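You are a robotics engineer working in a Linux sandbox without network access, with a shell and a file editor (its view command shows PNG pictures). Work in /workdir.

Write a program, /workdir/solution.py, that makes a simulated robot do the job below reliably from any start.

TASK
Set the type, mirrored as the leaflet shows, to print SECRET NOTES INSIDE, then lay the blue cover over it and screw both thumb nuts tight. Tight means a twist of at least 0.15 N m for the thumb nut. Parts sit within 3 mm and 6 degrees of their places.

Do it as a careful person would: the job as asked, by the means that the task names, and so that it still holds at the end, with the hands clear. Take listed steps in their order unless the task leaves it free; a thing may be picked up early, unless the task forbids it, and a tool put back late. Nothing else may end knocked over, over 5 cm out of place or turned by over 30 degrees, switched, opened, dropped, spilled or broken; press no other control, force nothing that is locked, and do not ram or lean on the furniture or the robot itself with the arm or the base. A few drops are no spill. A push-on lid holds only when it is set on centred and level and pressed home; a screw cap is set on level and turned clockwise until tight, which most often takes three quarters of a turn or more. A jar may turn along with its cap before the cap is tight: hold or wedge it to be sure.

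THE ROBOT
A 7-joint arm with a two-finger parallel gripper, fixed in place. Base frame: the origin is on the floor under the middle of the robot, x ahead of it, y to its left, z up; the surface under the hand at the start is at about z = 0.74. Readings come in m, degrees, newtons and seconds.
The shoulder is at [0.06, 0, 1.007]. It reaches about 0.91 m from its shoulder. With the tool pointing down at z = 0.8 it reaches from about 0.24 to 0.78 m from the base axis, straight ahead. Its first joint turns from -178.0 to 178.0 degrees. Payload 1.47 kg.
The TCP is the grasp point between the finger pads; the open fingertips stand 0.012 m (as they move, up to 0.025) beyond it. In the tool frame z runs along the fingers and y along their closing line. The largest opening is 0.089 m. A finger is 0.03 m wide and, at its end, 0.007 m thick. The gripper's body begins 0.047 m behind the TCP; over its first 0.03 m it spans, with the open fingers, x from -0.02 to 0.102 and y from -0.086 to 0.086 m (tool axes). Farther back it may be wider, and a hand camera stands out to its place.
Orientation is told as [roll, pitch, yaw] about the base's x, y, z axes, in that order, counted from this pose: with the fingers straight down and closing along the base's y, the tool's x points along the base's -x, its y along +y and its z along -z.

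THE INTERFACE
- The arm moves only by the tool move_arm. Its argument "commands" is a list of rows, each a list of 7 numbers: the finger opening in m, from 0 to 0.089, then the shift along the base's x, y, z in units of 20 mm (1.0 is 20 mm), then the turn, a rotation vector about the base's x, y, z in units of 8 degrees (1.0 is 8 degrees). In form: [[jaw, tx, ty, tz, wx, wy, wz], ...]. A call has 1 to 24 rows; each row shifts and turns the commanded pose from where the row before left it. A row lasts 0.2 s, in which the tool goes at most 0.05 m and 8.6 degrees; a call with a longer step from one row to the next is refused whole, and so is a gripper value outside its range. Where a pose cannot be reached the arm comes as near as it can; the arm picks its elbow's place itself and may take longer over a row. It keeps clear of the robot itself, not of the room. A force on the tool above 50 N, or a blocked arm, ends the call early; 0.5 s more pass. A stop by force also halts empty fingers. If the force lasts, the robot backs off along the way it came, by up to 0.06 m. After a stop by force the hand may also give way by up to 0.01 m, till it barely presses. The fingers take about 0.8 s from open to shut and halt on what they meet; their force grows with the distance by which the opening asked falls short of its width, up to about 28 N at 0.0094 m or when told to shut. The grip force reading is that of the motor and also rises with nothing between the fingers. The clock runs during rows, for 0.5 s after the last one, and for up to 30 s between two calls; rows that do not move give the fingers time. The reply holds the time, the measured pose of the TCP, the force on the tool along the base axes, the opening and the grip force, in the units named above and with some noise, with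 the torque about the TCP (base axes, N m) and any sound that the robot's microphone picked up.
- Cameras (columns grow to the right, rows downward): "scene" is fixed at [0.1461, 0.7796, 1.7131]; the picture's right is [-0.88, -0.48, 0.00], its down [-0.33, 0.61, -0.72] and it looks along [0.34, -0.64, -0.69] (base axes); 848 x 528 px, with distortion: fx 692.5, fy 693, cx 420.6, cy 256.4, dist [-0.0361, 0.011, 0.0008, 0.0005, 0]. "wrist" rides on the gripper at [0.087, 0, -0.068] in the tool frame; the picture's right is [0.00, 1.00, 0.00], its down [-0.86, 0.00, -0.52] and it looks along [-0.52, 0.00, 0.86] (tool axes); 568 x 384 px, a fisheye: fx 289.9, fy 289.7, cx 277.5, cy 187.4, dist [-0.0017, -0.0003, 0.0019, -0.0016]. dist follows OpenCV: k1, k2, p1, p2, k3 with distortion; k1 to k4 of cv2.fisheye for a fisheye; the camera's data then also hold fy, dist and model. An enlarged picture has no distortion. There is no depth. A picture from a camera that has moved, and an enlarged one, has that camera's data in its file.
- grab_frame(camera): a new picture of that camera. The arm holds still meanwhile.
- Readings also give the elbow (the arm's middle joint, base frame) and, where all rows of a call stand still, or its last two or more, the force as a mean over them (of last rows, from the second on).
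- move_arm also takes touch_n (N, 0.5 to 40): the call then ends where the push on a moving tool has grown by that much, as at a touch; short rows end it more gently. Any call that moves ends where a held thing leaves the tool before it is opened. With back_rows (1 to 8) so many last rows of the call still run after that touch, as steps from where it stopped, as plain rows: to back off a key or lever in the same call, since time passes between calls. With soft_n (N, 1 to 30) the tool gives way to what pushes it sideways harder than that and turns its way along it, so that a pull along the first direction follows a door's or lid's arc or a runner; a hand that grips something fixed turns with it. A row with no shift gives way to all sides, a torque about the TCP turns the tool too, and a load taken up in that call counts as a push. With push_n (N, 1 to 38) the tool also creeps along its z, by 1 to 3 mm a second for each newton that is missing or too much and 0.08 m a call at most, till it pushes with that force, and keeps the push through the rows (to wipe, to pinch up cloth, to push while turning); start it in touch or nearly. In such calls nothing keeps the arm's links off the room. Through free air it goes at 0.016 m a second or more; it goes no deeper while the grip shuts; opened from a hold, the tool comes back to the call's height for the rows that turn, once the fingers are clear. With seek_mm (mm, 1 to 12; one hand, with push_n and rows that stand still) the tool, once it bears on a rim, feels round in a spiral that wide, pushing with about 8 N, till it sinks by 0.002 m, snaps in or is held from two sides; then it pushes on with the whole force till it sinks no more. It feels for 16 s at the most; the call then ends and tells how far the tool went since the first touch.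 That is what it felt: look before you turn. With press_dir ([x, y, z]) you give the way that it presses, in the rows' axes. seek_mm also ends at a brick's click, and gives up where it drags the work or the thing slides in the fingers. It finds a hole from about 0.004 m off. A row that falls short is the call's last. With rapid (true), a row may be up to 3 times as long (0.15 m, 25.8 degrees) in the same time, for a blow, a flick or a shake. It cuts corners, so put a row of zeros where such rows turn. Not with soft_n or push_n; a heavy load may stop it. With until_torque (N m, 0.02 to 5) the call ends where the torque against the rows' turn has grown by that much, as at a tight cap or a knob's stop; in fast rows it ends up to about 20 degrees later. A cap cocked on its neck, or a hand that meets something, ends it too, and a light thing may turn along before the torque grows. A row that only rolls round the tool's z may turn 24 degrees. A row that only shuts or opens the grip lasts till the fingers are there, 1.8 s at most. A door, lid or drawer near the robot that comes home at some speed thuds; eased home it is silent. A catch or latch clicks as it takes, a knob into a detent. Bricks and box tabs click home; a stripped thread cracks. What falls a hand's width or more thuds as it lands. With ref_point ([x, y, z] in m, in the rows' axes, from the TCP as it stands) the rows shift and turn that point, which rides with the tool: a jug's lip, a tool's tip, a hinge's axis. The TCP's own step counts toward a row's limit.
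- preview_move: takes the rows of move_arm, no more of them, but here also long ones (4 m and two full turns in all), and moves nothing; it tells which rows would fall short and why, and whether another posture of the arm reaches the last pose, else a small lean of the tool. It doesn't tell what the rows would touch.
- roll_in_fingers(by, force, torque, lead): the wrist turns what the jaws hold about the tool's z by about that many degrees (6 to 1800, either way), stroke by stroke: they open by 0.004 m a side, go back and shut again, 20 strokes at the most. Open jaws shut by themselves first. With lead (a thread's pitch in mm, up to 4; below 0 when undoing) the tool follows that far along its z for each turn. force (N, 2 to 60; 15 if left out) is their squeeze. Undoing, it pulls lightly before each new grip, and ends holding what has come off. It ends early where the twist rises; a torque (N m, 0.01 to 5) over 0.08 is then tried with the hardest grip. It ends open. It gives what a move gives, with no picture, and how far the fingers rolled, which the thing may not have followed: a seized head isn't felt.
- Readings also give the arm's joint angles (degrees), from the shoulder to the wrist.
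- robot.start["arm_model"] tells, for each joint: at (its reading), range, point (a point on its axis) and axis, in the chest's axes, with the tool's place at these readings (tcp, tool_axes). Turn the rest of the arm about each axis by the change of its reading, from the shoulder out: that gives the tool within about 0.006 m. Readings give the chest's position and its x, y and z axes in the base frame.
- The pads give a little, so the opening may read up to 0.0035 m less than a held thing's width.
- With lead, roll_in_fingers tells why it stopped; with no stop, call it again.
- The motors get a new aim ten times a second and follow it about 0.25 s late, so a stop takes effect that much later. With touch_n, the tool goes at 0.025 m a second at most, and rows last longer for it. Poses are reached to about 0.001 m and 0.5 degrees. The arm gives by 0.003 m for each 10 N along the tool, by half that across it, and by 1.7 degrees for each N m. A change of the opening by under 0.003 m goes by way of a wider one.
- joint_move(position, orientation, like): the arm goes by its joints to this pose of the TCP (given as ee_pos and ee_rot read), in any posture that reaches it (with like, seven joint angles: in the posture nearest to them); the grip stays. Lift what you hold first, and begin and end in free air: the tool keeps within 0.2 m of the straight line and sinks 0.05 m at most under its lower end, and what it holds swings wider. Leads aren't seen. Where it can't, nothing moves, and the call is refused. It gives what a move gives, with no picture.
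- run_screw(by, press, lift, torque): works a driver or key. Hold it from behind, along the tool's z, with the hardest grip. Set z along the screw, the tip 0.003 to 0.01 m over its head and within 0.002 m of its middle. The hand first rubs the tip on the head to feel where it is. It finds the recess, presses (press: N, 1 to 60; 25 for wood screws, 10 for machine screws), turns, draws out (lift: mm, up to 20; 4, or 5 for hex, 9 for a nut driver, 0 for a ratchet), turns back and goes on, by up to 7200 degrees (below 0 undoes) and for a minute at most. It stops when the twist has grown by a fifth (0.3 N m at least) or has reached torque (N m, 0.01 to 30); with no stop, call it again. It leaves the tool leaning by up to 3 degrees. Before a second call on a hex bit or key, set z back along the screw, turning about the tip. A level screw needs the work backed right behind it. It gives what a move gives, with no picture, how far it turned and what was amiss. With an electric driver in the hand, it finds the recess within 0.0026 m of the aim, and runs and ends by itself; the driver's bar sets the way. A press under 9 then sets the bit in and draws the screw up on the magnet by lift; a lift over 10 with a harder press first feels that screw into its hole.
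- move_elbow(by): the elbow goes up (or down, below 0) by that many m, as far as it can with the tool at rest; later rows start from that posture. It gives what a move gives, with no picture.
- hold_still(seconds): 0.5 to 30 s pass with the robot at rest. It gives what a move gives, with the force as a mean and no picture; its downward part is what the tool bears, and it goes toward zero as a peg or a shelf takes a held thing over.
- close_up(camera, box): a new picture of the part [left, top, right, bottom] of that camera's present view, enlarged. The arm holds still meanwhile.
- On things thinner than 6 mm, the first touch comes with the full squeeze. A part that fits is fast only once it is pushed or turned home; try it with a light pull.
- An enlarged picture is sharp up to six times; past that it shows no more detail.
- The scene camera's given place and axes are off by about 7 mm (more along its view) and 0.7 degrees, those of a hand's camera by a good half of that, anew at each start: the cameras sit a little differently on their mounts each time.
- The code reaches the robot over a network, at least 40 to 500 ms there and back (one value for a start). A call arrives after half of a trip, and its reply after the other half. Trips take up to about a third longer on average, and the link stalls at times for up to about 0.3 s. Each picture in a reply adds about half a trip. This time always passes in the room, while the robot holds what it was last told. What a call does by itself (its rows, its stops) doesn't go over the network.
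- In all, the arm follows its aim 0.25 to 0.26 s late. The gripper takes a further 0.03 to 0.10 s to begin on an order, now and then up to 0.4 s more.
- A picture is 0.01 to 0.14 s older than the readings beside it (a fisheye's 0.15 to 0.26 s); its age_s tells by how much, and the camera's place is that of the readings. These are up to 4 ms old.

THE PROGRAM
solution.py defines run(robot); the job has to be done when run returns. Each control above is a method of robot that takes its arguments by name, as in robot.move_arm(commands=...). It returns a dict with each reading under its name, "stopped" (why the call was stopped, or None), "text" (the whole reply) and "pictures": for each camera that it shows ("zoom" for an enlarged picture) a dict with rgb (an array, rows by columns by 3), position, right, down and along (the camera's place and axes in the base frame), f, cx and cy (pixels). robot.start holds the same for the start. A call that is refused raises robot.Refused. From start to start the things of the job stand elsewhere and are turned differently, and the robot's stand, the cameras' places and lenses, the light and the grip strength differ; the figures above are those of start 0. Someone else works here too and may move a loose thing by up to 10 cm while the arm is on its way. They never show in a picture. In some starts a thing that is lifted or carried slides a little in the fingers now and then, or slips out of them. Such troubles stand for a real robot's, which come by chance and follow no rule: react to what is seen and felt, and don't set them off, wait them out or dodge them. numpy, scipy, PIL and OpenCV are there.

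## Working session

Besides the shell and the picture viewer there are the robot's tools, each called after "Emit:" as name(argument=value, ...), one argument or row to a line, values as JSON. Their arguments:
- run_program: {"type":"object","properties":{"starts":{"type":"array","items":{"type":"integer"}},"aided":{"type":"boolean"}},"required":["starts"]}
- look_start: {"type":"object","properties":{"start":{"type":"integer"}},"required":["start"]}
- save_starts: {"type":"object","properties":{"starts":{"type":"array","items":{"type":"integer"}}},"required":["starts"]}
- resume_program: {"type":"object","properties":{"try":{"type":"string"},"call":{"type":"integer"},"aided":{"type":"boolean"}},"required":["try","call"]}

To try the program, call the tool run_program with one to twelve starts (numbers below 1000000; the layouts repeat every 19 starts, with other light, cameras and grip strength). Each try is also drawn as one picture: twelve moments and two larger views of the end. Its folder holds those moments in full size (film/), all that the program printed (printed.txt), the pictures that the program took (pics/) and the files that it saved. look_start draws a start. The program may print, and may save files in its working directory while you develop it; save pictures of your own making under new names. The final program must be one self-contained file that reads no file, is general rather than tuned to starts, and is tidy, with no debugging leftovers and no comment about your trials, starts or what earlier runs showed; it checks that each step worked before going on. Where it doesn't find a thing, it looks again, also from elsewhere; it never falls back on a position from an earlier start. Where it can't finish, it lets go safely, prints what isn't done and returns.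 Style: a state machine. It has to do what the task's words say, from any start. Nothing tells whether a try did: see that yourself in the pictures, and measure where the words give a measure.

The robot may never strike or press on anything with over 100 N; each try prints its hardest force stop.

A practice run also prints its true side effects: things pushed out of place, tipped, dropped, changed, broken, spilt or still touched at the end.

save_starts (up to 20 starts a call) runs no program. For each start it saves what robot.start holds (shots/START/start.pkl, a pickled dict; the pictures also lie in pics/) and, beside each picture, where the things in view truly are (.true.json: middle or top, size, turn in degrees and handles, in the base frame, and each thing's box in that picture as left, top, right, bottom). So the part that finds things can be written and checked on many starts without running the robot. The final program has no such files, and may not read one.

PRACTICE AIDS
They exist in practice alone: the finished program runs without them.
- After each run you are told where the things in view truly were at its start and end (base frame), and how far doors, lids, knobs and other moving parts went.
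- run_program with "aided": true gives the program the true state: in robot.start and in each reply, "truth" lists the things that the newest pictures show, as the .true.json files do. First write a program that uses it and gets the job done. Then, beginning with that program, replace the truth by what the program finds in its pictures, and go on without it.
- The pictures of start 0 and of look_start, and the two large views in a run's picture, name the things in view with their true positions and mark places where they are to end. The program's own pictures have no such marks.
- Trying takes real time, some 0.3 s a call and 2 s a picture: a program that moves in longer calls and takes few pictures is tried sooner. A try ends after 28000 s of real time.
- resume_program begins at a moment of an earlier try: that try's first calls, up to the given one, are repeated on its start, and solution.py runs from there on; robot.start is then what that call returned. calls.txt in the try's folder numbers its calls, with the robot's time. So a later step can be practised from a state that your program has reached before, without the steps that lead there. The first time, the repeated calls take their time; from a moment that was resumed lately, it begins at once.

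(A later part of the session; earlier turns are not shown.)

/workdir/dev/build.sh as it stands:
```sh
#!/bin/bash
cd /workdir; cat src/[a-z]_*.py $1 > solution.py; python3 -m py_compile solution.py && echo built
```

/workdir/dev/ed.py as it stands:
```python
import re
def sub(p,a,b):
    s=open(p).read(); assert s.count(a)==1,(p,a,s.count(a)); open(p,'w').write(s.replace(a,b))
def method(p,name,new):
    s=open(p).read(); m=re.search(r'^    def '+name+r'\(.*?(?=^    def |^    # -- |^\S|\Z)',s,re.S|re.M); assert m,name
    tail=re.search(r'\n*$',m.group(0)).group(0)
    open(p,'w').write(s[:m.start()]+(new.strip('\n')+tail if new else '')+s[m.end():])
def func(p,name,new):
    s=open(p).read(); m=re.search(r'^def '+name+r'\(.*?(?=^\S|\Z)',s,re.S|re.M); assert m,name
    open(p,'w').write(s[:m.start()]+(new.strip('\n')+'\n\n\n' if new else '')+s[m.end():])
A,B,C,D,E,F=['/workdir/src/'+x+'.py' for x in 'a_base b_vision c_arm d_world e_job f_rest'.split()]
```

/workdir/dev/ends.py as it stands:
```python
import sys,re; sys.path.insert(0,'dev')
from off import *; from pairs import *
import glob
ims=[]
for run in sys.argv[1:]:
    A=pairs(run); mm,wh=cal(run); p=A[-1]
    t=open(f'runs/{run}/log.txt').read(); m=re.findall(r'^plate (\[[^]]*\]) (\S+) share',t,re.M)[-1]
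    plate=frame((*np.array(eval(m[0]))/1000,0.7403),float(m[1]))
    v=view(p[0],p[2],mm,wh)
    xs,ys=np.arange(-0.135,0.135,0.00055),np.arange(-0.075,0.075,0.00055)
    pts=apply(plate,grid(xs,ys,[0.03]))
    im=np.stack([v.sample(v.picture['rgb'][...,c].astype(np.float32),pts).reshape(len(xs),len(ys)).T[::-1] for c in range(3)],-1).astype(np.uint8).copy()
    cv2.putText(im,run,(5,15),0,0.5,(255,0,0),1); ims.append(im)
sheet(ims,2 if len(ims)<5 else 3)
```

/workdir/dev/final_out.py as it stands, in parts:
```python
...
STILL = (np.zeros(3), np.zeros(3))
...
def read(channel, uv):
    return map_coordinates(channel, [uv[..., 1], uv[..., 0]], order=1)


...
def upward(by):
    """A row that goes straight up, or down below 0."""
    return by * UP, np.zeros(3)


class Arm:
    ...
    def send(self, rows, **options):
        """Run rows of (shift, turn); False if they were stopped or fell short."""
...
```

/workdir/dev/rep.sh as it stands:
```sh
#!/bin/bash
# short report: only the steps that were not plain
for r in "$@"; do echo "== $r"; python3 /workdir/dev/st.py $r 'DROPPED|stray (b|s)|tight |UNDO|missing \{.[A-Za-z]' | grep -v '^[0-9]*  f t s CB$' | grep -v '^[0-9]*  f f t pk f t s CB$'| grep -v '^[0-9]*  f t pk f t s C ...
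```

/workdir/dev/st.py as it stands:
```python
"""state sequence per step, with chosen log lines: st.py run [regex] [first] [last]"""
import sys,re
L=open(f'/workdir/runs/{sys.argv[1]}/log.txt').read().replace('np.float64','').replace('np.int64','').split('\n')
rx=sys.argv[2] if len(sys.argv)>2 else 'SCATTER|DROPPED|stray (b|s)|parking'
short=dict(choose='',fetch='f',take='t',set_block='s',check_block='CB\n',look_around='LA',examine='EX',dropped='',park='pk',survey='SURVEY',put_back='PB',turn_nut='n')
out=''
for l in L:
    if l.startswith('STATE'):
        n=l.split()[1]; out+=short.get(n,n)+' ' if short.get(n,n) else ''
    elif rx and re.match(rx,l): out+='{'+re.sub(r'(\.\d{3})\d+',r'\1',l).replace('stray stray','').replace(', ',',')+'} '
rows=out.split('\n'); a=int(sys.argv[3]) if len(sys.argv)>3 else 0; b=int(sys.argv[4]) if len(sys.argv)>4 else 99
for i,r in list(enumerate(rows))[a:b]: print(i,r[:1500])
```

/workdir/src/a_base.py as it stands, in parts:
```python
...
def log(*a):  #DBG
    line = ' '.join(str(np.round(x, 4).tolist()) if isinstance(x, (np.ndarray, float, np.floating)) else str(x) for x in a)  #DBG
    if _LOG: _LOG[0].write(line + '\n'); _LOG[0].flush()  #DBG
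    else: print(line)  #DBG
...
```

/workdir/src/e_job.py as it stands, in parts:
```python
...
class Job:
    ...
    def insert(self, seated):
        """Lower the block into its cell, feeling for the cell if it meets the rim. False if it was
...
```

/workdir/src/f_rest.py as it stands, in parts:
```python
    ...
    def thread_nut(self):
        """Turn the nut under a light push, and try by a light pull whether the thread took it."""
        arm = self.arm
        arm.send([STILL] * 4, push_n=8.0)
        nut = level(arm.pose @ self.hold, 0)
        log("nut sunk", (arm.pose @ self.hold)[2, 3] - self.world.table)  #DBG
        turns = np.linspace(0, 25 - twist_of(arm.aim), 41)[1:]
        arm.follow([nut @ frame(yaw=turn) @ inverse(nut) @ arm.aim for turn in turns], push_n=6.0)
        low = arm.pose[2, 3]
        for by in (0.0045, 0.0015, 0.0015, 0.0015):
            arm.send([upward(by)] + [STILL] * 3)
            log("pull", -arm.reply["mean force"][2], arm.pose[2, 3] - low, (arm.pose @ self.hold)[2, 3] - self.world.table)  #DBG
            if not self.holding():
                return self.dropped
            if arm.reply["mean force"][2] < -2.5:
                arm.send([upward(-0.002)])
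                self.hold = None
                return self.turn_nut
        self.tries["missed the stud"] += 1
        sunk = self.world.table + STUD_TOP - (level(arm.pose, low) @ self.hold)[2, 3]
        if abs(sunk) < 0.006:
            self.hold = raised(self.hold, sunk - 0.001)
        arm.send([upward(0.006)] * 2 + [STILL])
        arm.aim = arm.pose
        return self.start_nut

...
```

```bash
cd /workdir && for r in 28 2 12 7; do echo == $r; python3 dev/st.py 035_start$r 'SCATTER|DROPPED|tight |pull' | grep -v '^[0-9]*  f t s CB$' | grep -v '^[0-9]*  f f t pk f t s CB$'| grep -v '^[0-9]*  f t pk f t s CB$' | cut -c1-1300; done; python3 dev/ends.py 035_start28 035_start2 035_start12 035_start7
```

```text
== 28
0 locate calibrate SURVEY f t s CB
2  f t s s CB
3  f t s s CB
7  f t pk f f t s CB
8  f f t s CB
11  f t s s CB
14  f t s s CB
15  f t s s CB
17  check_type f t carry_cover lay_cover check_cover f t start_nut thread_nut {SCATTER miss} {pull 0.35 0.000 0.032} {pull 0.48 0.001 0.033} {pull 0.64 0.003 0.035} {pull 0.39 0.005 0.036} start_nut thread_nut {SCATTER nut loose on stud} {DROPPED nut} LA EX regain_nut thread_nut {pull 4.54 0.0 0.030} n n n n n n n tighten_nut {tight False -0.000 120.0} n tighten_nut {tight True 0.000 1.0} f t start_nut thread_nut {pull 5.0 0.000 0.027} n {SCATTER nut threaded} {DROPPED nut} LA EX regain_nut thread_nut {pull 2.76 0.000 0.028} n n n n n n tighten_nut {tight False 0.000 120.0} n tighten_nut {tight True 0.000 10.0} finish 
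== 2
0 locate calibrate SURVEY f t s CB
7  f f t s CB
12  f LA EX f t s CB
14  f t pk f f t s CB
17  check_type f t carry_cover lay_cover check_cover f t start_nut thread_nut {SCATTER miss} {pull 0.6 0.001 0.033} {pull 0.34 0.002 0.035} {pull 0.61 0.003 0.035} {pull 0.15 0.005 0.037} start_nut thread_nut {SCATTER nut loose on stud} {DROPPED nut} LA EX regain_nut thread_nut {pull 4.97 0.000 0.028} n n n n n n n tighten_nut {tight False 0.000 120.0} n tighten_nut {tight True 0.000 2.0} f t start_nut thread_nut {pull 6.16 0.000 0.026} n {SCATTER nut threaded} {DROPPED nut} LA EX regain_nut thread_nut {pull 4.68 0.0 0.029} n n n n n n tighten_nut {tight False 0.000 120.0} n tighten_nut {tight True 0.000 2.0} finish 
== 12
0 locate calibrate SURVEY f LA EX EX EX f t pk f t s CB
16  f t s s CB
17  check_type f t carry_cover lay_cover check_cover f t start_nut thread_nut {SCATTER miss} {pull 0.25 0.000 0.031} {pull 0.53 0.001 0.032} {pull 0.43 0.004 0.035} {pull 0.75 0.005 0.036} start_nut thread_nut {SCATTER nut loose on stud} {DROPPED nut} LA EX regain_nut thread_nut {pull -0.08 0.0 0.028} {pull 2.54 0.000 0.028} n n n n n n n tighten_nut {tight False -0.000 120.0} n tighten_nut {tight True 0.000 2.0} f t start_nut thread_nut {pull 4.44 -0.000 0.026} n {SCATTER nut threaded} {DROPPED nut} LA EX regain_nut thread_nut {pull 0.12 0.000 0.028} {pull 0.7 0.001 0.029} {pull 1.02 0.003 0.031} {pull 6.88 0.003 0.032} n n n n n n tighten_nut {tight False -0.000 120.0} n tighten_nut {tight True 0.000 17.0} finish 
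== 7
0 locate calibrate SURVEY EX EX f t s CB
1  f t LA f t pk f t s CB
7  f t pk f f t s CB
17  check_type f t carry_cover lay_cover check_cover f t start_nut thread_nut {SCATTER miss} {pull 0.53 0.001 0.033} {pull 0.54 0.003 0.035} {pull 0.36 0.004 0.037} {pull 0.57 0.005 0.037} start_nut thread_nut {SCATTER nut loose on stud} {DROPPED nut} LA EX regain_nut thread_nut {pull 0.16 0.001 0.030} {pull 1.46 0.002 0.031} {pull 6.9 0.004 0.033} n n n n n n n tighten_nut {tight False 0.000 120.0} n tighten_nut {tight True 0.000 21.0} f t start_nut thread_nut {pull 3.88 -0.000 0.028} n {SCATTER nut threaded} {DROPPED nut} LA EX regain_nut thread_nut {pull 0.69 0.0 0.028} {pull 3.53 0.001 0.030} n n n n n n tighten_nut {tight False 0.000 120.0} n tighten_nut {tight True 0.000 2.0} finish 
```

View /workdir/dev/m.png

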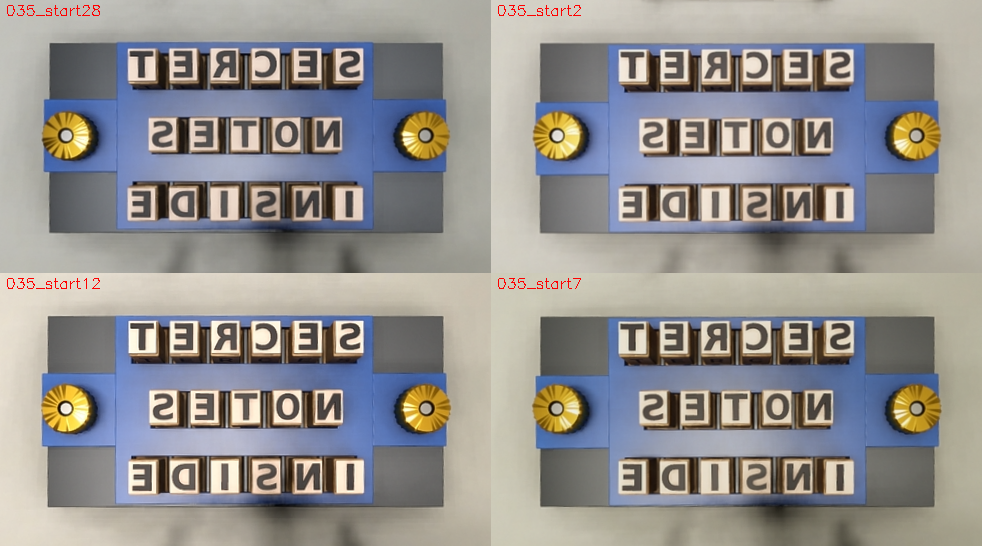

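```bash
cd /workdir && grep -B12 -A6 'pull 1.02' runs/035_start12/log.txt | sed -E 's/ q \[[^]]*\]//' | cut -c1-170; python3 - <<'EOF'
import re
parts=re.split(r'^(?=STATE)',open('/workdir/runs/035_start28/log.txt').read().replace('np.float64',''),flags=re.M)
for i,p in enumerate(parts[:-1]):
    if p.startswith('STATE set_block') and (parts[i+1].startswith('STATE set_block') or parts[i-1].startswith('STATE set_block')):
        print(p.split()[3], ' | '.join(re.sub(r'(\.\d)\d+',r'\1',l) if not l.startswith('plate') else l[-12:] for l in p.split('\n') if re.match('held|plate|aim|insert|press|seek',l)))
EOF
```

```text
   #728 t 1301.6 [0.5635, 0.0781, 0.7947] [0.1, 0.1, -90.4] e [0.7, 0.7, -0.9] F [-0.4, -0.3, 0.7] Tz -0.03 w 0.0453
   #729 t 1302.8 [0.5634, 0.0778, 0.7947] [0.0, 0.1, -90.4] e [0.6, 0.4, -0.9] F [-3.0, 0.6, 0.6] Tz -0.03 w 0.0264
STATE thread_nut 1906 ('nut', [0.5634, 0.0775, 0.7701], -90)
   #730 t 1304.2 [0.5635, 0.0778, 0.7947] [0.1, 0.1, -90.4] e [0.0, 0.0, 0.0] F [-5.2, -0.1, 8.7] Tz 0.01 w 0.0264
nut sunk 0.0291
   #731 t 1309.7 [0.5642, 0.076, 0.7941] [0.0, 0.1, 128.4] e [0.0, 0.0, 0.0] F [-4.4, 0.2, 7.7] Tz 0.05 w 0.0264
   #732 t 1313.4 [0.5627, 0.0766, 0.7937] [0.2, 0.4, 33.8] e [0.0, 0.0, 0.0] F [-5.0, 0.3, 6.8] Tz 0.06 w 0.0264
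   #733 t 1314.8 [0.5631, 0.0767, 0.7938] [0.2, 0.5, 33.8] e [0.4, 0.1, -4.4] F [-1.5, -2.8, 0.2] Tz -0.01 w 0.0264
pull 0.12 0.0001 0.0282
   #734 t 1316.2 [0.564, 0.0766, 0.7947] [0.2, 0.4, 33.8] e [1.3, 0.0, -5.0] F [-0.5, -3.2, -0.9] Tz -0.03 w 0.0264
pull 0.7 0.001 0.0291
   #735 t 1317.6 [0.5645, 0.0771, 0.7968] [0.3, 0.4, 33.8] e [1.8, 0.5, -4.4] F [1.2, -2.3, -1.3] Tz 0.02 w 0.0264
pull 1.02 0.0031 0.0312
   #736 t 1319.0 [0.5638, 0.0771, 0.7976] [0.3, 0.3, 33.8] e [1.1, 0.5, -5.1] F [-0.7, -1.9, -6.1] Tz 0.01 w 0.0262
pull 6.88 0.0039 0.032
   #737 t 1319.8 [0.5643, 0.0778, 0.7963] [0.1, 0.4, 33.8] e [1.6, 1.2, -4.4] F [0.5, -2.1, -6.4] Tz -0.02 w 0.0262
STATE turn_nut 1947 ('nut', [0.5634, 0.0775, 0.7701], -90)
   #738 t 1321.3 [0.564, 0.0783, 0.7962] [-0.1, 0.5, 33.9] e [1.3, 1.7, -4.5] F [0.6, 0.3, 0.4] Tz -0.03 w 0.0356
   #739 t 1324.5 [0.5635, 0.0781, 0.7991] [-0.4, -0.2, -16.0] e [-0.5, -0.2, 2.9] F [-1.1, 0.0, -0.1] Tz -0.02 w 0.0356
('C', held [-1.2, -0.1, -3.0] [0.6, 0.6, 0.3] | share 0.7647 | insert [1.9, 1.7, 10.3]
('C', held [2.2, -0.1, -0.7] [0.9, 0.6, 0.4] | share 0.8431 | aim error [0.8, 0.0, -0.3] | insert [0.2, -0.5, 5.7] | press [0.2, -0.5, -0.9]
('R', held [-3.0, -0.2, -2.7] [0.4, 0.6, 0.3] |  share 0.875 | insert [-0.2, 1.4, 11.3]
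('R', held [2.9, -0.1, -0.0] [0.8, 0.6, 0.3] | share 0.8654 | aim error [0.3, 0.3, 0.3] | insert [0.1, -0.0, 5.2] | press [-0.0, 0.1, -1.0]
('I', held [-2.0, 0.6, -4.0] [0.6, 0.6, 0.4] | 31 share 1.0 | insert [-0.5, 2.2, 10.7]
('I', held [2.3, -0.1, -1.7] [0.9, 0.5, 0.3] | 35 share 1.0 | aim error [0.3, -0.0, 0.7] | insert [0.6, 0.1, 6.8] | press [0.5, -0.0, 6.7] | seek [-0.4, 0.7, -0.1]
('I', held [-0.9, -0.4, -3.7] [0.6, 0.6, 0.3] | 15 share 1.0 | insert [-0.6, 0.7, 9.4]
('I', held [1.3, -0.2, -1.7] [0.8, 0.6, 0.3] | 71 share 1.0 | aim error [-0.0, 0.2, -0.4] | insert [-0.0, 0.0, -0.1]
('D', held [-2.0, -0.0, -3.4] [0.6, 0.6, 0.4] | 52 share 1.0 | insert [-0.0, 2.4, 10.7]
('D', held [2.0, -0.1, -1.3] [0.9, 0.6, 0.3] | share 0.7826 | aim error [0.1, -0.1, 0.2] | insert [0.5, 0.3, 7.0] | press [0.2, 0.3, 7.0] | seek [0.3, 0.7, 0.1]
```

```bash
cd /workdir && for r in 12 7; do grep -E '^(STATE (survey|examine|look_around|fetch)|missing|blobs|stray fits|seen \[\(.[^n])' runs/035_start$r/log.txt | sed 's/np.float64//g' | awk '/missing/{f=1} f' | head -16 | cut -c1-200; done
```

```text
missing {}
STATE fetch 158 ('S', [0.8038, 0.0691, 0.7407], -161)
STATE look_around 164 ('S', [0.8038, 0.0691, 0.7407], -161)
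seen [('I', 0.7016, 0.1456, (149.4), 0.964), ('I', 0.6698, 0.2085, (80.0), 0.967), ('T', 0.6867, 0.2576, (46.5), 0.959)]
seen [('O', 0.5351, -0.2895, (93.9), 0.955), ('R', 0.694, -0.2415, (39.8), 0.928), ('E', 0.602, -0.2098, (115.9), 0.952), ('N', 0.731, -0.1817, (98.3), 0.949), ('N', 0.478, -0.0057, (135.7), 0.977), (
blobs [[0.8177, 0.012, 0.7557], [0.8038, 0.0691, 0.7557], [0.6677, 0.488, 0.7557]]
STATE examine 183 ('S', [0.8038, 0.0691, 0.7407], -161)
seen [('S', 0.8205, 0.0027, (-160.0), 0.976)]
seen [('S', 0.8214, 0.0029, (-159.8), 0.958)]
seen [('S', 0.8215, 0.0021, (-159.8), 0.982)]
STATE examine 196 ('S', [0.8038, 0.0691, 0.7407], -161)
seen [('S', 0.8204, 0.003, (-159.8), 0.96)]
seen [('S', 0.8102, 0.1375, (80.4), 0.973)]
STATE examine 205 ('S', [0.8038, 0.0691, 0.7407], -161)
stray fits [('b', 0.286, 12), ('b', 0.125, 21), ('b', 0.233, 15), ('b', 0.275, 12), ('b', 0.124, 17), ('b', 0.143, 9), ('b', 0.147, 21), ('b', 0.223, 6), ('n', 0.287, 101), ('n', 0.264, 101)]
STATE fetch 228 ('S', [0.8214, 0.0029, 0.7407], -160)
missing {'nut': 1}
blobs [[0.3758, 0.1836, 0.7555], [0.5822, 0.6411, 0.7555]]
STATE examine 175 None
STATE examine 185 None
stray fits [('b', 0.738, 131), ('b', 0.738, 97), ('b', 0.738, 136), ('b', 0.743, 101), ('b', 0.733, 137), ('b', 0.74, 131), ('b', 0.742, 100), ('b', 0.741, 106), ('n', 0.676, 174), ('n', 0.676, 4)]
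STATE fetch 201 ('S', [0.449, 0.0831, 0.7405], -18)
seen [('S', 0.4494, 0.0837, (-18.6), 0.96)]
STATE fetch 231 ('E', [0.4062, 0.0282, 0.7405], 26)
seen [('E', 0.4057, 0.0285, (25.6), 0.97)]
STATE look_around 242 ('E', [0.4057, 0.0285, 0.7405], 26)
seen [('D', 0.6287, 0.2309, (-101.4), 0.946), ('C', 0.5242, 0.2355, (97.9), 0.946), ('N', 0.475, 0.151, (159.3), 0.939)]
seen [('S', 0.7381, -0.2038, (-78.4), 0.919), ('N', 0.5031, -0.1641, (174.7), 0.957), ('O', 0.7872, -0.1597, (23.2), 0.954), ('E', 0.7555, -0.1004, (-14.9), 0.939), ('E', 0.3995, 0.0802, (34.2), 0.973
blobs []
STATE fetch 263 ('E', [0.3995, 0.0802, 0.7405], 34)
seen [('E', 0.3996, 0.0799, (33.7), 0.986)]
STATE fetch 282 ('E', [0.45, 0.075, 0.7405], -169)
```

```bash
cd /workdir && python3 - <<'EOF'
import sys; sys.path.insert(0,'dev')
from ed import *
sub(F,'for by in (0.0045, 0.0015, 0.0015, 0.0015):','for by in [0.0045] + [0.0015] * 7:')
sub(F,'''        arm.send([upward(0.006)] * 2 + [STILL])
        arm.aim = arm.pose
''','''        arm.send([upward(0.006), STILL])
        arm.aim = arm.pose
''')
EOF
python3 dev/final.py; sh dev/build.sh
```

```text
2095 lines; over 100: 0
undefined set()
built
```

Emit:
run_program(
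  starts=[38,39,40,41,42,43,44,45,46,47,48,49],
)

```text
start 38: the program ran to its end; ended at 1387 s after 830 calls; force stops 0; side effects: none; picture: runs/036_start38/film.png
truly, at the start (base frame, m): type block middle [0.598, -0.277, 0.756], turned 78.0 degrees; type block middle [0.784, -0.298, 0.756], turned -27.0 degrees; type block middle [0.314, 0.116, 0.756], turned 59.0 degrees; type block middle [0.737, -0.199, 0.756], turned 88.0 degrees; type block middle [0.56, -0.201, 0.756], turned -162.0 degrees; type block middle [0.53, 0.168, 0.756], turned -27.0 degrees; type block middle [0.59, -0.415, 0.756], turned 105.0 degrees; type block middle [0.634, -0.183, 0.756], turned 121.0 degrees; type block middle [0.651, 0.155, 0.756], turned -9.0 degrees; type block middle [0.681, 0.26, 0.756], turned -79.0 degrees; type block middle [0.517, -0.287, 0.756], turned -123.0 degrees; type block middle [0.596, 0.161, 0.756], turned 16.0 degrees; type block middle [0.631, -0.326, 0.756], turned 61.0 degrees; type block middle [0.596, 0.338, 0.756], turned -25.0 degrees; type block middle [0.418, -0.056, 0.756], turned -143.0 degrees; type block middle [0.479, 0.176, 0.756], turned -101.0 degrees
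truly, at the end (base frame, m): type block middle [0.604, -0.077, 0.764], turned -91.0 degrees; type block middle [0.568, 0.0, 0.764], turned -91.0 degrees; type block middle [0.604, -0.033, 0.764], turned -90.0 degrees; type block middle [0.604, -0.011, 0.764], turned -90.0 degrees; type block middle [0.604, -0.055, 0.764], turned -91.0 degrees; type block middle [0.605, 0.033, 0.764], turned -91.0 degrees; type block middle [0.53, -0.054, 0.764], turned -91.0 degrees; type block middle [0.567, -0.044, 0.764], turned -91.0 degrees; type block middle [0.568, -0.022, 0.764], turned -91.0 degrees; type block middle [0.605, 0.011, 0.764], turned -91.0 degrees; type block middle [0.53, -0.032, 0.764], turned -91.0 degrees; type block middle [0.531, -0.01, 0.764], turned 89.0 degrees; type block middle [0.567, -0.066, 0.764], turned -91.0 degrees; type block middle [0.568, 0.022, 0.764], turned -91.0 degrees; type block middle [0.53, -0.076, 0.764], turned 90.0 degrees; type block middle [0.531, 0.012, 0.764], turned -91.0 degrees
The type is set, the cover lies on it and both thumb nuts are tight.

start 39: the program ran to its end; ended at 1329 s after 713 calls; force stops 0; side effects: none; picture: runs/036_start39/film.png
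truly, at the start (base frame, m): type block middle [0.404, 0.146, 0.756], turned 100.0 degrees; type block middle [0.438, -0.154, 0.756], turned -156.0 degrees; type block middle [0.759, 0.241, 0.756], turned 105.0 degrees; type block middle [0.548, -0.144, 0.756], turned -85.0 degrees; type block middle [0.594, -0.118, 0.756], turned -54.0 degrees; type block middle [0.543, 0.409, 0.756], turned -39.0 degrees; type block middle [0.377, -0.135, 0.756], turned -151.0 degrees; type block middle [0.655, -0.111, 0.756], turned -17.0 degrees; type block middle [0.496, 0.365, 0.756], turned -31.0 degrees; type block middle [0.768, 0.297, 0.756], turned -72.0 degrees; type block middle [0.766, -0.167, 0.756], turned 56.0 degrees; type block middle [0.402, -0.072, 0.756], turned -94.0 degrees; type block middle [0.741, -0.088, 0.756], turned 2.0 degrees; type block middle [0.433, 0.251, 0.756], turned -111.0 degrees; type block middle [0.65, 0.432, 0.756], turned -128.0 degrees; type block middle [0.429, 0.194, 0.756], turned 41.0 degrees
truly, at the end (base frame, m): type block middle [0.605, 0.023, 0.764], turned -90.0 degrees; type block middle [0.568, 0.1, 0.764], turned -90.0 degrees; type block middle [0.606, 0.067, 0.764], turned -90.0 degrees; type block middle [0.606, 0.089, 0.764], turned -90.0 degrees; type block middle [0.606, 0.111, 0.764], turned -90.0 degrees; type block middle [0.569, 0.078, 0.764], turned -90.0 degrees; type block middle [0.531, 0.045, 0.764], turned 90.0 degrees; type block middle [0.569, 0.056, 0.764], turned 90.0 degrees; type block middle [0.606, 0.133, 0.764], turned -90.0 degrees; type block middle [0.532, 0.133, 0.764], turned -90.0 degrees; type block middle [0.531, 0.067, 0.764], turned -90.0 degrees; type block middle [0.531,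 0.023, 0.764], turned 90.0 degrees; type block middle [0.568, 0.034, 0.764], turned 90.0 degrees; type block middle [0.569, 0.122, 0.764], turned -91.0 degrees; type block middle [0.531, 0.089, 0.764], turned -90.0 degrees; type block middle [0.531, 0.111, 0.764], turned -91.0 degrees
The type is set, the cover lies on it and both thumb nuts are tight.

start 40: the program ran to its end; ended at 1303 s after 756 calls; force stops 0; side effects: none; picture: runs/036_start40/film.png
truly, at the start (base frame, m): type block middle [0.435, -0.256, 0.756], turned -33.0 degrees; type block middle [0.745, 0.042, 0.756], turned 71.0 degrees; type block middle [0.362, 0.422, 0.756], turned -45.0 degrees; type block middle [0.383, 0.039, 0.756], turned 155.0 degrees; type block middle [0.744, -0.01, 0.756], turned -126.0 degrees; type block middle [0.51, 0.283, 0.756], turned -49.0 degrees; type block middle [0.718, -0.11, 0.756], turned -131.0 degrees; type block middle [0.689, -0.21, 0.756], turned 9.0 degrees; type block middle [0.405, 0.181, 0.756], turned 130.0 degrees; type block middle [0.382, 0.278, 0.756], turned 163.0 degrees; type block middle [0.548, -0.091, 0.756], turned 88.0 degrees; type block middle [0.591, 0.236, 0.756], turned -61.0 degrees; type block middle [0.353, 0.088, 0.756], turned 165.0 degrees; type block middle [0.631, 0.439, 0.756], turned -58.0 degrees; type block middle [0.733, 0.25, 0.756], turned -171.0 degrees; type block middle [0.356, 0.215, 0.756], turned -3.0 degrees
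truly, at the end (base frame, m): type block middle [0.515, 0.123, 0.764], turned -90.0 degrees; type block middle [0.515, 0.101, 0.764], turned -89.0 degrees; type block middle [0.553, 0.068, 0.764], turned -90.0 degrees; type block middle [0.553, 0.09, 0.764], turned -89.0 degrees; type block middle [0.552, 0.112, 0.764], turned -90.0 degrees; type block middle [0.516, 0.079, 0.764], turned -89.0 degrees; type block middle [0.479, 0.045, 0.764], turned 91.0 degrees; type block middle [0.516, 0.057, 0.764], turned 90.0 degrees; type block middle [0.552, 0.134, 0.764], turned -90.0 degrees; type block middle [0.553, 0.046, 0.764], turned -90.0 degrees; type block middle [0.553, 0.024, 0.764], turned -90.0 degrees; type block middle [0.479, 0.024, 0.764], turned 91.0 degrees; type block middle [0.516, 0.035, 0.764], turned -90.0 degrees; type block middle [0.479, 0.068, 0.764], turned -89.0 degrees; type block middle [0.479, 0.089, 0.764], turned -89.0 degrees; type block middle [0.478, 0.111, 0.764], turned -89.0 degrees
The type is set, the cover lies on it and both thumb nuts are tight.

start 41: the program ran to its end; ended at 1287 s after 749 calls; force stops 0; side effects: none; picture: runs/036_start41/film.png
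truly, at the start (base frame, m): type block middle [0.53, 0.241, 0.756], turned -5.0 degrees; type block middle [0.71, -0.163, 0.756], turned 35.0 degrees; type block middle [0.485, 0.348, 0.756], turned -139.0 degrees; type block middle [0.441, -0.095, 0.756], turned 77.0 degrees; type block middle [0.532, -0.136, 0.756], turned -67.0 degrees; type block middle [0.621, 0.231, 0.756], turned 129.0 degrees; type block middle [0.397, 0.047, 0.756], turned -88.0 degrees; type block middle [0.539, -0.199, 0.756], turned 49.0 degrees; type block middle [0.682, 0.313, 0.756], turned -89.0 degrees; type block middle [0.716, -0.064, 0.756], turned -36.0 degrees; type block middle [0.606, -0.209, 0.756], turned -15.0 degrees; type block middle [0.484, 0.259, 0.756], turned -21.0 degrees; type block middle [0.383, 0.092, 0.756], turned 85.0 degrees; type block middle [0.392, 0.185, 0.756], turned 151.0 degrees; type block middle [0.734, 0.271, 0.756], turned 139.0 degrees; type block middle [0.594, 0.419, 0.756], turned -147.0 degrees
truly, at the end (base frame, m): type block middle [0.556, 0.024, 0.764], turned -91.0 degrees; type block middle [0.519, 0.101, 0.764], turned -91.0 degrees; type block middle [0.556, 0.068, 0.764], turned -91.0 degrees; type block middle [0.557, 0.09, 0.764], turned -90.0 degrees; type block middle [0.556, 0.046, 0.764], turned -91.0 degrees; type block middle [0.557, 0.134, 0.764], turned -91.0 degrees; type block middle [0.519, 0.035, 0.764], turned 89.0 degrees; type block middle [0.519, 0.057, 0.764], turned -91.0 degrees; type block middle [0.519, 0.079, 0.764], turned -91.0 degrees; type block middle [0.556, 0.112, 0.764], turned -91.0 degrees; type block middle [0.482, 0.069, 0.764], turned -91.0 degrees; type block middle [0.482, 0.025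, 0.764], turned 89.0 degrees; type block middle [0.482, 0.047, 0.764], turned -91.0 degrees; type block middle [0.52, 0.123, 0.764], turned -91.0 degrees; type block middle [0.483, 0.091, 0.764], turned -91.0 degrees; type block middle [0.483, 0.113, 0.764], turned -90.0 degrees
The type is set, the cover lies on it and both thumb nuts are tight.

start 42: the program ran to its end; ended at 1377 s after 697 calls; force stops 0; side effects: none; picture: runs/036_start42/film.png
truly, at the start (base frame, m): type block middle [0.521, 0.106, 0.756], turned -166.0 degrees; type block middle [0.355, -0.271, 0.756], turned 32.0 degrees; type block middle [0.366, 0.202, 0.756], turned 131.0 degrees; type block middle [0.428, -0.407, 0.756], turned -26.0 degrees; type block middle [0.505, -0.26, 0.756], turned 60.0 degrees; type block middle [0.428, 0.026, 0.756], turned 44.0 degrees; type block middle [0.737, -0.304, 0.756], turned -5.0 degrees; type block middle [0.606, -0.236, 0.756], turned -10.0 degrees; type block middle [0.634, 0.114, 0.756], turned 157.0 degrees; type block middle [0.488, 0.284, 0.756], turned -65.0 degrees; type block middle [0.575, -0.429, 0.756], turned -63.0 degrees; type block middle [0.417, -0.102, 0.756], turned 17.0 degrees; type block middle [0.651, -0.33, 0.756], turned 132.0 degrees; type block middle [0.419, -0.047, 0.756], turned 115.0 degrees; type block middle [0.528, 0.222, 0.756], turned -84.0 degrees; type block middle [0.646, 0.214, 0.756], turned -17.0 degrees
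truly, at the end (base frame, m): type block middle [0.519, -0.026, 0.764], turned -91.0 degrees; type block middle [0.519, -0.049, 0.764], turned -91.0 degrees; type block middle [0.556, -0.082, 0.764], turned -91.0 degrees; type block middle [0.556, -0.06, 0.764], turned -91.0 degrees; type block middle [0.555, -0.104, 0.764], turned -91.0 degrees; type block middle [0.556, -0.016, 0.764], turned -91.0 degrees; type block middle [0.482, -0.103, 0.764], turned 89.0 degrees; type block middle [0.519, -0.092, 0.764], turned 89.0 degrees; type block middle [0.519, -0.071, 0.764], turned -91.0 degrees; type block middle [0.482, -0.015, 0.764], turned -90.0 degrees; type block middle [0.482, -0.081, 0.764], turned -91.0 degrees; type block middle [0.482, -0.125, 0.764], turned -90.0 degrees; type block middle [0.518, -0.115, 0.764], turned -91.0 degrees; type block middle [0.555, -0.126, 0.764], turned -91.0 degrees; type block middle [0.482, -0.059, 0.764], turned 89.0 degrees; type block middle [0.482, -0.037, 0.764], turned -91.0 degrees
The type is set, the cover lies on it and both thumb nuts are tight.

start 43: the program ran to its end; ended at 1169 s after 697 calls; force stops 0; side effects: none; picture: runs/036_start43/film.png
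truly, at the start (base frame, m): type block middle [0.553, -0.228, 0.756], turned -62.0 degrees; type block middle [0.542, -0.317, 0.756], turned 148.0 degrees; type block middle [0.662, 0.287, 0.756], turned 176.0 degrees; type block middle [0.474, -0.19, 0.756], turned -160.0 degrees; type block middle [0.49, -0.356, 0.756], turned -19.0 degrees; type block middle [0.418, -0.052, 0.756], turned -164.0 degrees; type block middle [0.64, -0.305, 0.756], turned 48.0 degrees; type block middle [0.317, -0.012, 0.756], turned -153.0 degrees; type block middle [0.424, 0.171, 0.756], turned 121.0 degrees; type block middle [0.574, 0.152, 0.756], turned 117.0 degrees; type block middle [0.324, -0.111, 0.756], turned -81.0 degrees; type block middle [0.74, -0.177, 0.756], turned 98.0 degrees; type block middle [0.318, -0.184, 0.756], turned -177.0 degrees; type block middle [0.417, 0.018, 0.756], turned -57.0 degrees; type block middle [0.492, 0.197, 0.756], turned -13.0 degrees; type block middle [0.683, 0.212, 0.756], turned 42.0 degrees
truly, at the end (base frame, m): type block middle [0.519, 0.022, 0.764], turned -91.0 degrees; type block middle [0.556, 0.011, 0.764], turned -91.0 degrees; type block middle [0.556, -0.033, 0.764], turned -91.0 degrees; type block middle [0.556, -0.011, 0.764], turned -91.0 degrees; type block middle [0.482, 0.034, 0.764], turned -91.0 degrees; type block middle [0.556, 0.033, 0.764], turned -91.0 degrees; type block middle [0.481, -0.054, 0.764], turned -91.0 degrees; type block middle [0.518, -0.044, 0.764], turned 89.0 degrees; type block middle [0.519, -0.022, 0.764], turned -91.0 degrees; type block middle [0.555, -0.055, 0.764], turned -91.0 degrees; type block middle [0.482, -0.032, 0.764], turned -91.0 degrees; type block middle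 [0.482, -0.01, 0.764], turned -91.0 degrees; type block middle [0.518, -0.066, 0.764], turned 89.0 degrees; type block middle [0.555, -0.077, 0.764], turned -91.0 degrees; type block middle [0.481, -0.076, 0.764], turned 89.0 degrees; type block middle [0.482, 0.012, 0.764], turned -91.0 degrees
The type is set, the cover lies on it and both thumb nuts are tight.

start 44: the program ran to its end; ended at 1272 s after 741 calls; force stops 0; side effects: none; picture: runs/036_start44/film.png
truly, at the start (base frame, m): type block middle [0.415, -0.115, 0.756], turned -106.0 degrees; type block middle [0.356, -0.138, 0.756], turned 117.0 degrees; type block middle [0.479, 0.192, 0.756], turned -133.0 degrees; type block middle [0.583, -0.428, 0.756], turned 123.0 degrees; type block middle [0.653, -0.456, 0.756], turned -167.0 degrees; type block middle [0.538, 0.073, 0.756], turned 44.0 degrees; type block middle [0.429, -0.43, 0.756], turned -61.0 degrees; type block middle [0.747, -0.278, 0.756], turned 106.0 degrees; type block middle [0.667, 0.191, 0.756], turned 80.0 degrees; type block middle [0.492, 0.042, 0.756], turned -142.0 degrees; type block middle [0.441, -0.338, 0.756], turned 2.0 degrees; type block middle [0.367, 0.082, 0.756], turned 84.0 degrees; type block middle [0.581, -0.363, 0.756], turned -14.0 degrees; type block middle [0.626, 0.112, 0.756], turned -51.0 degrees; type block middle [0.399, 0.259, 0.756], turned 90.0 degrees; type block middle [0.426, -0.159, 0.756], turned 111.0 degrees
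truly, at the end (base frame, m): type block middle [0.604, -0.177, 0.764], turned -89.0 degrees; type block middle [0.604, -0.089, 0.764], turned -89.0 degrees; type block middle [0.604, -0.133, 0.764], turned -89.0 degrees; type block middle [0.604, -0.111, 0.764], turned -89.0 degrees; type block middle [0.529, -0.067, 0.764], turned -89.0 degrees; type block middle [0.603, -0.067, 0.764], turned -89.0 degrees; type block middle [0.531, -0.155, 0.764], turned 91.0 degrees; type block middle [0.567, -0.144, 0.764], turned -89.0 degrees; type block middle [0.567, -0.122, 0.764], turned -89.0 degrees; type block middle [0.604, -0.155, 0.764], turned -89.0 degrees; type block middle [0.53, -0.133, 0.764], turned -89.0 degrees; type block middle [0.531, -0.177, 0.764], turned -89.0 degrees; type block middle [0.567, -0.166, 0.764], turned 91.0 degrees; type block middle [0.567, -0.078, 0.764], turned -90.0 degrees; type block middle [0.53, -0.112, 0.764], turned -89.0 degrees; type block middle [0.53, -0.089, 0.764], turned -89.0 degrees
The type is set, the cover lies on it and both thumb nuts are tight.

start 45: the program ran to its end; ended at 1432 s after 794 calls; force stops 0; side effects: none; picture: runs/036_start45/film.png
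truly, at the start (base frame, m): type block middle [0.739, -0.204, 0.756], turned -78.0 degrees; type block middle [0.406, 0.028, 0.756], turned 26.0 degrees; type block middle [0.524, 0.236, 0.756], turned 99.0 degrees; type block middle [0.675, -0.269, 0.756], turned 147.0 degrees; type block middle [0.756, -0.1, 0.756], turned -15.0 degrees; type block middle [0.631, 0.389, 0.756], turned -14.0 degrees; type block middle [0.475, 0.151, 0.756], turned -21.0 degrees; type block middle [0.788, -0.159, 0.756], turned -160.0 degrees; type block middle [0.629, 0.316, 0.756], turned -162.0 degrees; type block middle [0.58, 0.266, 0.756], turned -20.0 degrees; type block middle [0.45, 0.083, 0.756], turned -19.0 degrees; type block middle [0.577, 0.475, 0.756], turned 60.0 degrees; type block middle [0.504, -0.164, 0.756], turned -5.0 degrees; type block middle [0.444, 0.244, 0.756], turned -8.0 degrees; type block middle [0.523, 0.474, 0.756], turned -23.0 degrees; type block middle [0.629, 0.231, 0.756], turned -98.0 degrees
truly, at the end (base frame, m): type block middle [0.53, 0.064, 0.764], turned -90.0 degrees; type block middle [0.603, 0.042, 0.764], turned -90.0 degrees; type block middle [0.603, 0.064, 0.764], turned -90.0 degrees; type block middle [0.603, 0.086, 0.764], turned -90.0 degrees; type block middle [0.566, 0.097, 0.764], turned -90.0 degrees; type block middle [0.566, 0.075, 0.764], turned -90.0 degrees; type block middle [0.566, 0.031, 0.764], turned 90.0 degrees; type block middle [0.566, 0.053, 0.764], turned -90.0 degrees; type block middle [0.603, 0.129, 0.764], turned -90.0 degrees; type block middle [0.603, 0.108, 0.764], turned -90.0 degrees; type block middle [0.603, 0.02, 0.764], turned -90.0 degrees; type block middle [0.529, 0.02, 0.764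], turned 90.0 degrees; type block middle [0.53, 0.042, 0.764], turned 90.0 degrees; type block middle [0.566, 0.118, 0.764], turned -90.0 degrees; type block middle [0.529, 0.086, 0.764], turned 90.0 degrees; type block middle [0.53, 0.107, 0.764], turned -90.0 degrees
The type is set, the cover lies on it and both thumb nuts are tight.

start 46: the program ran to its end; ended at 1264 s after 744 calls; force stops 0; side effects: none; picture: runs/036_start46/film.png
truly, at the start (base frame, m): type block middle [0.576, -0.263, 0.756], turned -92.0 degrees; type block middle [0.386, 0.02, 0.756], turned 41.0 degrees; type block middle [0.531, -0.184, 0.756], turned 66.0 degrees; type block middle [0.698, -0.184, 0.756], turned -22.0 degrees; type block middle [0.429, -0.161, 0.756], turned 75.0 degrees; type block middle [0.492, 0.167, 0.756], turned -99.0 degrees; type block middle [0.484, -0.046, 0.756], turned -73.0 degrees; type block middle [0.552, -0.306, 0.756], turned 147.0 degrees; type block middle [0.772, 0.221, 0.756], turned 81.0 degrees; type block middle [0.658, -0.253, 0.756], turned -79.0 degrees; type block middle [0.483, -0.183, 0.756], turned -58.0 degrees; type block middle [0.615, 0.267, 0.756], turned -39.0 degrees; type block middle [0.762, -0.191, 0.756], turned 59.0 degrees; type block middle [0.621, 0.137, 0.756], turned -9.0 degrees; type block middle [0.69, 0.271, 0.756], turned 150.0 degrees; type block middle [0.497, 0.255, 0.756], turned 131.0 degrees
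truly, at the end (base frame, m): type block middle [0.528, -0.033, 0.764], turned -90.0 degrees; type block middle [0.602, 0.011, 0.764], turned -90.0 degrees; type block middle [0.602, -0.033, 0.764], turned -90.0 degrees; type block middle [0.602, -0.011, 0.764], turned -90.0 degrees; type block middle [0.565, 0.0, 0.764], turned -90.0 degrees; type block middle [0.602, 0.033, 0.764], turned -90.0 degrees; type block middle [0.565, -0.066, 0.764], turned -90.0 degrees; type block middle [0.565, -0.044, 0.764], turned -90.0 degrees; type block middle [0.565, -0.022, 0.764], turned -90.0 degrees; type block middle [0.528, 0.032, 0.764], turned -90.0 degrees; type block middle [0.565, 0.022, 0.764], turned -90.0 degrees; type block middle [0.528, -0.077, 0.764], turned 90.0 degrees; type block middle [0.528, -0.055, 0.764], turned -90.0 degrees; type block middle [0.602, -0.077, 0.764], turned -90.0 degrees; type block middle [0.528, -0.011, 0.764], turned -90.0 degrees; type block middle [0.528, 0.011, 0.764], turned -90.0 degrees
The type is set, the cover lies on it and both thumb nuts are tight.

start 47: the program ran to its end; ended at 1397 s after 728 calls; force stops 0; side effects: none; picture: runs/036_start47/film.png
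truly, at the start (base frame, m): type block middle [0.44, 0.144, 0.756], turned -179.0 degrees; type block middle [0.564, -0.304, 0.756], turned -111.0 degrees; type block middle [0.339, 0.032, 0.756], turned 28.0 degrees; type block middle [0.592, -0.373, 0.756], turned -173.0 degrees; type block middle [0.391, -0.054, 0.756], turned -20.0 degrees; type block middle [0.418, 0.093, 0.756], turned 60.0 degrees; type block middle [0.416, 0.034, 0.756], turned 53.0 degrees; type block middle [0.733, -0.275, 0.756], turned 25.0 degrees; type block middle [0.638, 0.303, 0.756], turned -173.0 degrees; type block middle [0.452, 0.265, 0.756], turned -42.0 degrees; type block middle [0.424, -0.162, 0.756], turned -21.0 degrees; type block middle [0.541, 0.11, 0.756], turned -58.0 degrees; type block middle [0.456, -0.267, 0.756], turned -52.0 degrees; type block middle [0.66, 0.256, 0.756], turned 139.0 degrees; type block middle [0.507, 0.289, 0.756], turned 76.0 degrees; type block middle [0.669, 0.081, 0.756], turned 105.0 degrees
truly, at the end (base frame, m): type block middle [0.553, -0.127, 0.764], turned -90.0 degrees; type block middle [0.553, -0.104, 0.764], turned -90.0 degrees; type block middle [0.553, -0.083, 0.764], turned -90.0 degrees; type block middle [0.553, -0.061, 0.764], turned -90.0 degrees; type block middle [0.479, -0.017, 0.764], turned -90.0 degrees; type block middle [0.553, -0.017, 0.764], turned -90.0 degrees; type block middle [0.517, -0.116, 0.764], turned -90.0 degrees; type block middle [0.516, -0.094, 0.764], turned 90.0 degrees; type block middle [0.516, -0.072, 0.764], turned -90.0 degrees; type block middle [0.516, -0.05, 0.764], turned -90.0 degrees; type block middle [0.479, -0.083, 0.764], turned -90.0 degrees; type block middle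 [0.48, -0.127, 0.764], turned 90.0 degrees; type block middle [0.48, -0.105, 0.764], turned 90.0 degrees; type block middle [0.516, -0.028, 0.764], turned -90.0 degrees; type block middle [0.479, -0.061, 0.764], turned -90.0 degrees; type block middle [0.479, -0.039, 0.764], turned -90.0 degrees
The type is set, the cover lies on it and both thumb nuts are tight.

start 48: the program ran to its end; ended at 1318 s after 730 calls; force stops 0; side effects: none; picture: runs/036_start48/film.png
truly, at the start (base frame, m): type block middle [0.452, -0.295, 0.756], turned -61.0 degrees; type block middle [0.414, 0.019, 0.756], turned -153.0 degrees; type block middle [0.585, 0.243, 0.756], turned -127.0 degrees; type block middle [0.577, -0.07, 0.756], turned -175.0 degrees; type block middle [0.499, -0.121, 0.756], turned 11.0 degrees; type block middle [0.582, 0.375, 0.756], turned 44.0 degrees; type block middle [0.672, -0.254, 0.756], turned 140.0 degrees; type block middle [0.431, 0.082, 0.756], turned -51.0 degrees; type block middle [0.365, 0.248, 0.756], turned -172.0 degrees; type block middle [0.621, 0.444, 0.756], turned 75.0 degrees; type block middle [0.498, -0.203, 0.756], turned 85.0 degrees; type block middle [0.522, 0.228, 0.756], turned 53.0 degrees; type block middle [0.427, 0.185, 0.756], turned -34.0 degrees; type block middle [0.721, 0.378, 0.756], turned 131.0 degrees; type block middle [0.439, 0.337, 0.756], turned -140.0 degrees; type block middle [0.39, 0.45, 0.756], turned 119.0 degrees
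truly, at the end (base frame, m): type block middle [0.519, 0.123, 0.764], turned -91.0 degrees; type block middle [0.555, 0.046, 0.764], turned -91.0 degrees; type block middle [0.556, 0.068, 0.764], turned -91.0 degrees; type block middle [0.556, 0.09, 0.764], turned -92.0 degrees; type block middle [0.556, 0.112, 0.764], turned -90.0 degrees; type block middle [0.519, 0.079, 0.764], turned -90.0 degrees; type block middle [0.481, 0.046, 0.764], turned -91.0 degrees; type block middle [0.518, 0.057, 0.764], turned -91.0 degrees; type block middle [0.556, 0.134, 0.764], turned -91.0 degrees; type block middle [0.482, 0.134, 0.764], turned -90.0 degrees; type block middle [0.555, 0.024, 0.764], turned -90.0 degrees; type block middle [0.481, 0.024, 0.764], turned -90.0 degrees; type block middle [0.518, 0.036, 0.764], turned 90.0 degrees; type block middle [0.482, 0.068, 0.764], turned -90.0 degrees; type block middle [0.482, 0.09, 0.764], turned -91.0 degrees; type block middle [0.482, 0.112, 0.764], turned -90.0 degrees
The type is set, the cover lies on it and both thumb nuts are tight.

start 49: the program ran to its end; ended at 1220 s after 718 calls; force stops 0; side effects: none; picture: runs/036_start49/film.png
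truly, at the start (base frame, m): type block middle [0.734, -0.233, 0.756], turned 121.0 degrees; type block middle [0.738, -0.133, 0.756], turned -120.0 degrees; type block middle [0.506, 0.178, 0.756], turned -147.0 degrees; type block middle [0.465, -0.262, 0.756], turned 160.0 degrees; type block middle [0.796, 0.144, 0.756], turned -75.0 degrees; type block middle [0.609, 0.31, 0.756], turned -2.0 degrees; type block middle [0.533, -0.169, 0.756], turned 128.0 degrees; type block middle [0.621, -0.182, 0.756], turned 74.0 degrees; type block middle [0.409, 0.049, 0.756], turned -62.0 degrees; type block middle [0.402, 0.322, 0.756], turned -165.0 degrees; type block middle [0.383, -0.09, 0.756], turned 75.0 degrees; type block middle [0.517, 0.263, 0.756], turned -37.0 degrees; type block middle [0.475, 0.086, 0.756], turned -12.0 degrees; type block middle [0.459, 0.375, 0.756], turned -66.0 degrees; type block middle [0.625, 0.399, 0.756], turned 40.0 degrees; type block middle [0.458, 0.162, 0.756], turned -160.0 degrees
truly, at the end (base frame, m): type block middle [0.524, 0.018, 0.764], turned -91.0 degrees; type block middle [0.598, -0.005, 0.764], turned -91.0 degrees; type block middle [0.598, 0.017, 0.764], turned -90.0 degrees; type block middle [0.598, 0.039, 0.764], turned -91.0 degrees; type block middle [0.525, 0.084, 0.764], turned -91.0 degrees; type block middle [0.561, 0.028, 0.764], turned -91.0 degrees; type block middle [0.524, -0.004, 0.764], turned -91.0 degrees; type block middle [0.561, 0.006, 0.764], turned -91.0 degrees; type block middle [0.599, 0.082, 0.764], turned -91.0 degrees; type block middle [0.561, 0.05, 0.764], turned -91.0 degrees; type block middle [0.597, -0.027, 0.764], turned -91.0 degrees; type block middle [0.523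, -0.026, 0.764], turned 89.0 degrees; type block middle [0.56, -0.016, 0.764], turned 89.0 degrees; type block middle [0.562, 0.072, 0.764], turned -91.0 degrees; type block middle [0.525, 0.04, 0.764], turned 89.0 degrees; type block middle [0.525, 0.062, 0.764], turned -91.0 degrees
The type is set, the cover lies on it and both thumb nuts are tight.
```

```bash
cd /workdir; W=420 sh dev/rep.sh $(for i in $(seq 38 49); do echo 036_start$i; done) | grep -vE '^0 locate calibrate SURVEY f t (pk f t )?s CB$|^[0-9]*  f f t s CB$|^[0-9]*  f t pk f f t s CB$' | sed 's/check_type f t carry_cover lay_cover check_cover/COVER/; s/f t start_nut thread_nut/NUT/g; s/tighten_nut //g; s/{tight /{/g; s/ -\?0.000//g; s/n n n n n n/n6/g'; python3 dev/ends.py $(for i in $(seq 38 49); do echo 036_start$i; done)
```

```text
== 036_start38
10  f t s PB {DROPPED S} LA EX { block [0.551,-0.084,0.756] [0.01,0.0,1.0] [0.2,0.98,-0.01] 0.980} f t pk f t s CB
13  f t pk PB {DROPPED S} LA f t s CB
17  COVER f t start_nut PB {DROPPED nut} LA f t start_nut PB {DROPPED nut} LA EX { nut [0.547,-0.127,0.761] [-0.18,0.33,0.93] [-0.39,0.84,-0.38] 0.950} f t pk NUT n6 n {False 120.0} n {True 12.0} f t pk PB {DROPPED nut} LA EX NUT n6 n {False 120
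== 036_start39
8  f t s s CB
17  COVER NUT n6 {False 120.0} n {True 1.0} NUT start_nut thread_nut n6 {False 120.0} n {True 22.0} finish 
== 036_start40
0 locate calibrate SURVEY f t s s CB
6  f t s s CB
7  f f f t s CB
8  f t s PB {DROPPED T} LA f t s CB
9  f t pk f t s s CB
17  COVER NUT n6 {False 120.0} n {True 11.0} NUT n6 {False 120.0} n {True 2.0} finish 
== 036_start41
1  f t s s CB
12  f t LA f t pk f t s CB
13  f t pk f t s s CB
17  COVER NUT n6 n {False 120.0} n {True 2.0} f t start_nut PB {DROPPED nut} LA EX NUT n6 {False 120.0} n {True 17.0} finish 
== 036_start42
6  f t s s CB
17  check_type f t carry_cover PB {DROPPED cover} check_cover f f t carry_cover lay_cover check_cover NUT n6 {False 0.0 120.0} n {True 1.0} NUT n6 n {False 120.0} n {True 22.0} finish 
== 036_start43
17  COVER f t start_nut PB {DROPPED nut} LA NUT n6 {False 120.0} n {True 21.0} f NUT n6 n {False 120.0} n {True 1.0} finish 
== 036_start44
8  f t s s CB
9  f t s PB {DROPPED E} LA f t s CB
17  COVER NUT n6 n {False 120.0} n {True 11.0} f f t pk NUT n6 n {False 120.0} n {True 38.0} finish 
== 036_start45
0 locate calibrate SURVEY {missing {'nut': 1}} EX EX { block [0.59,0.645,0.747] [-0.32,0.94,0.11] [-0.01,-0.13,0.99] 0.994} f t LA EX EX f t pk f t s CB
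4  f t s PB {DROPPED E} LA f t s CB
17  COVER NUT n6 {False 120.0} n {True 17.0} f t start_nut PB {DROPPED nut} LA NUT n6 {False 120.0} n {False 120.0} n {False 120.0} n {True 17.0} finish 
== 036_start46
2  f f f t pk f t s CB
17  check_type check_type square_up COVER NUT n6 n {False 120.0} n {True 2.0} NUT start_nut thread_nut n6 n {False 120.0} n {True 11.0} finish 
== 036_start47
17  COVER NUT n6 n {False 120.0} n {True 2.0} NUT n6 n {False 120.0} n {False 120.0} n {True 2.0} finish 
== 036_start48
10  f t s PB {DROPPED S} LA f t s CB
16  f t pk f t s s CB
17  COVER NUT n6 {False 0.0 120.0} n {True 17.0} f t pk NUT n6 {False 120.0} n {True 48.0} finish 
== 036_start49
1  f t s s CB
12  f t LA f t pk f t s CB
17  COVER NUT n6 n {False 120.0} n {False 120.0} n {True 11.0} f f t pk NUT n6 n {False 120.0} n {True 2.0} finish 
```

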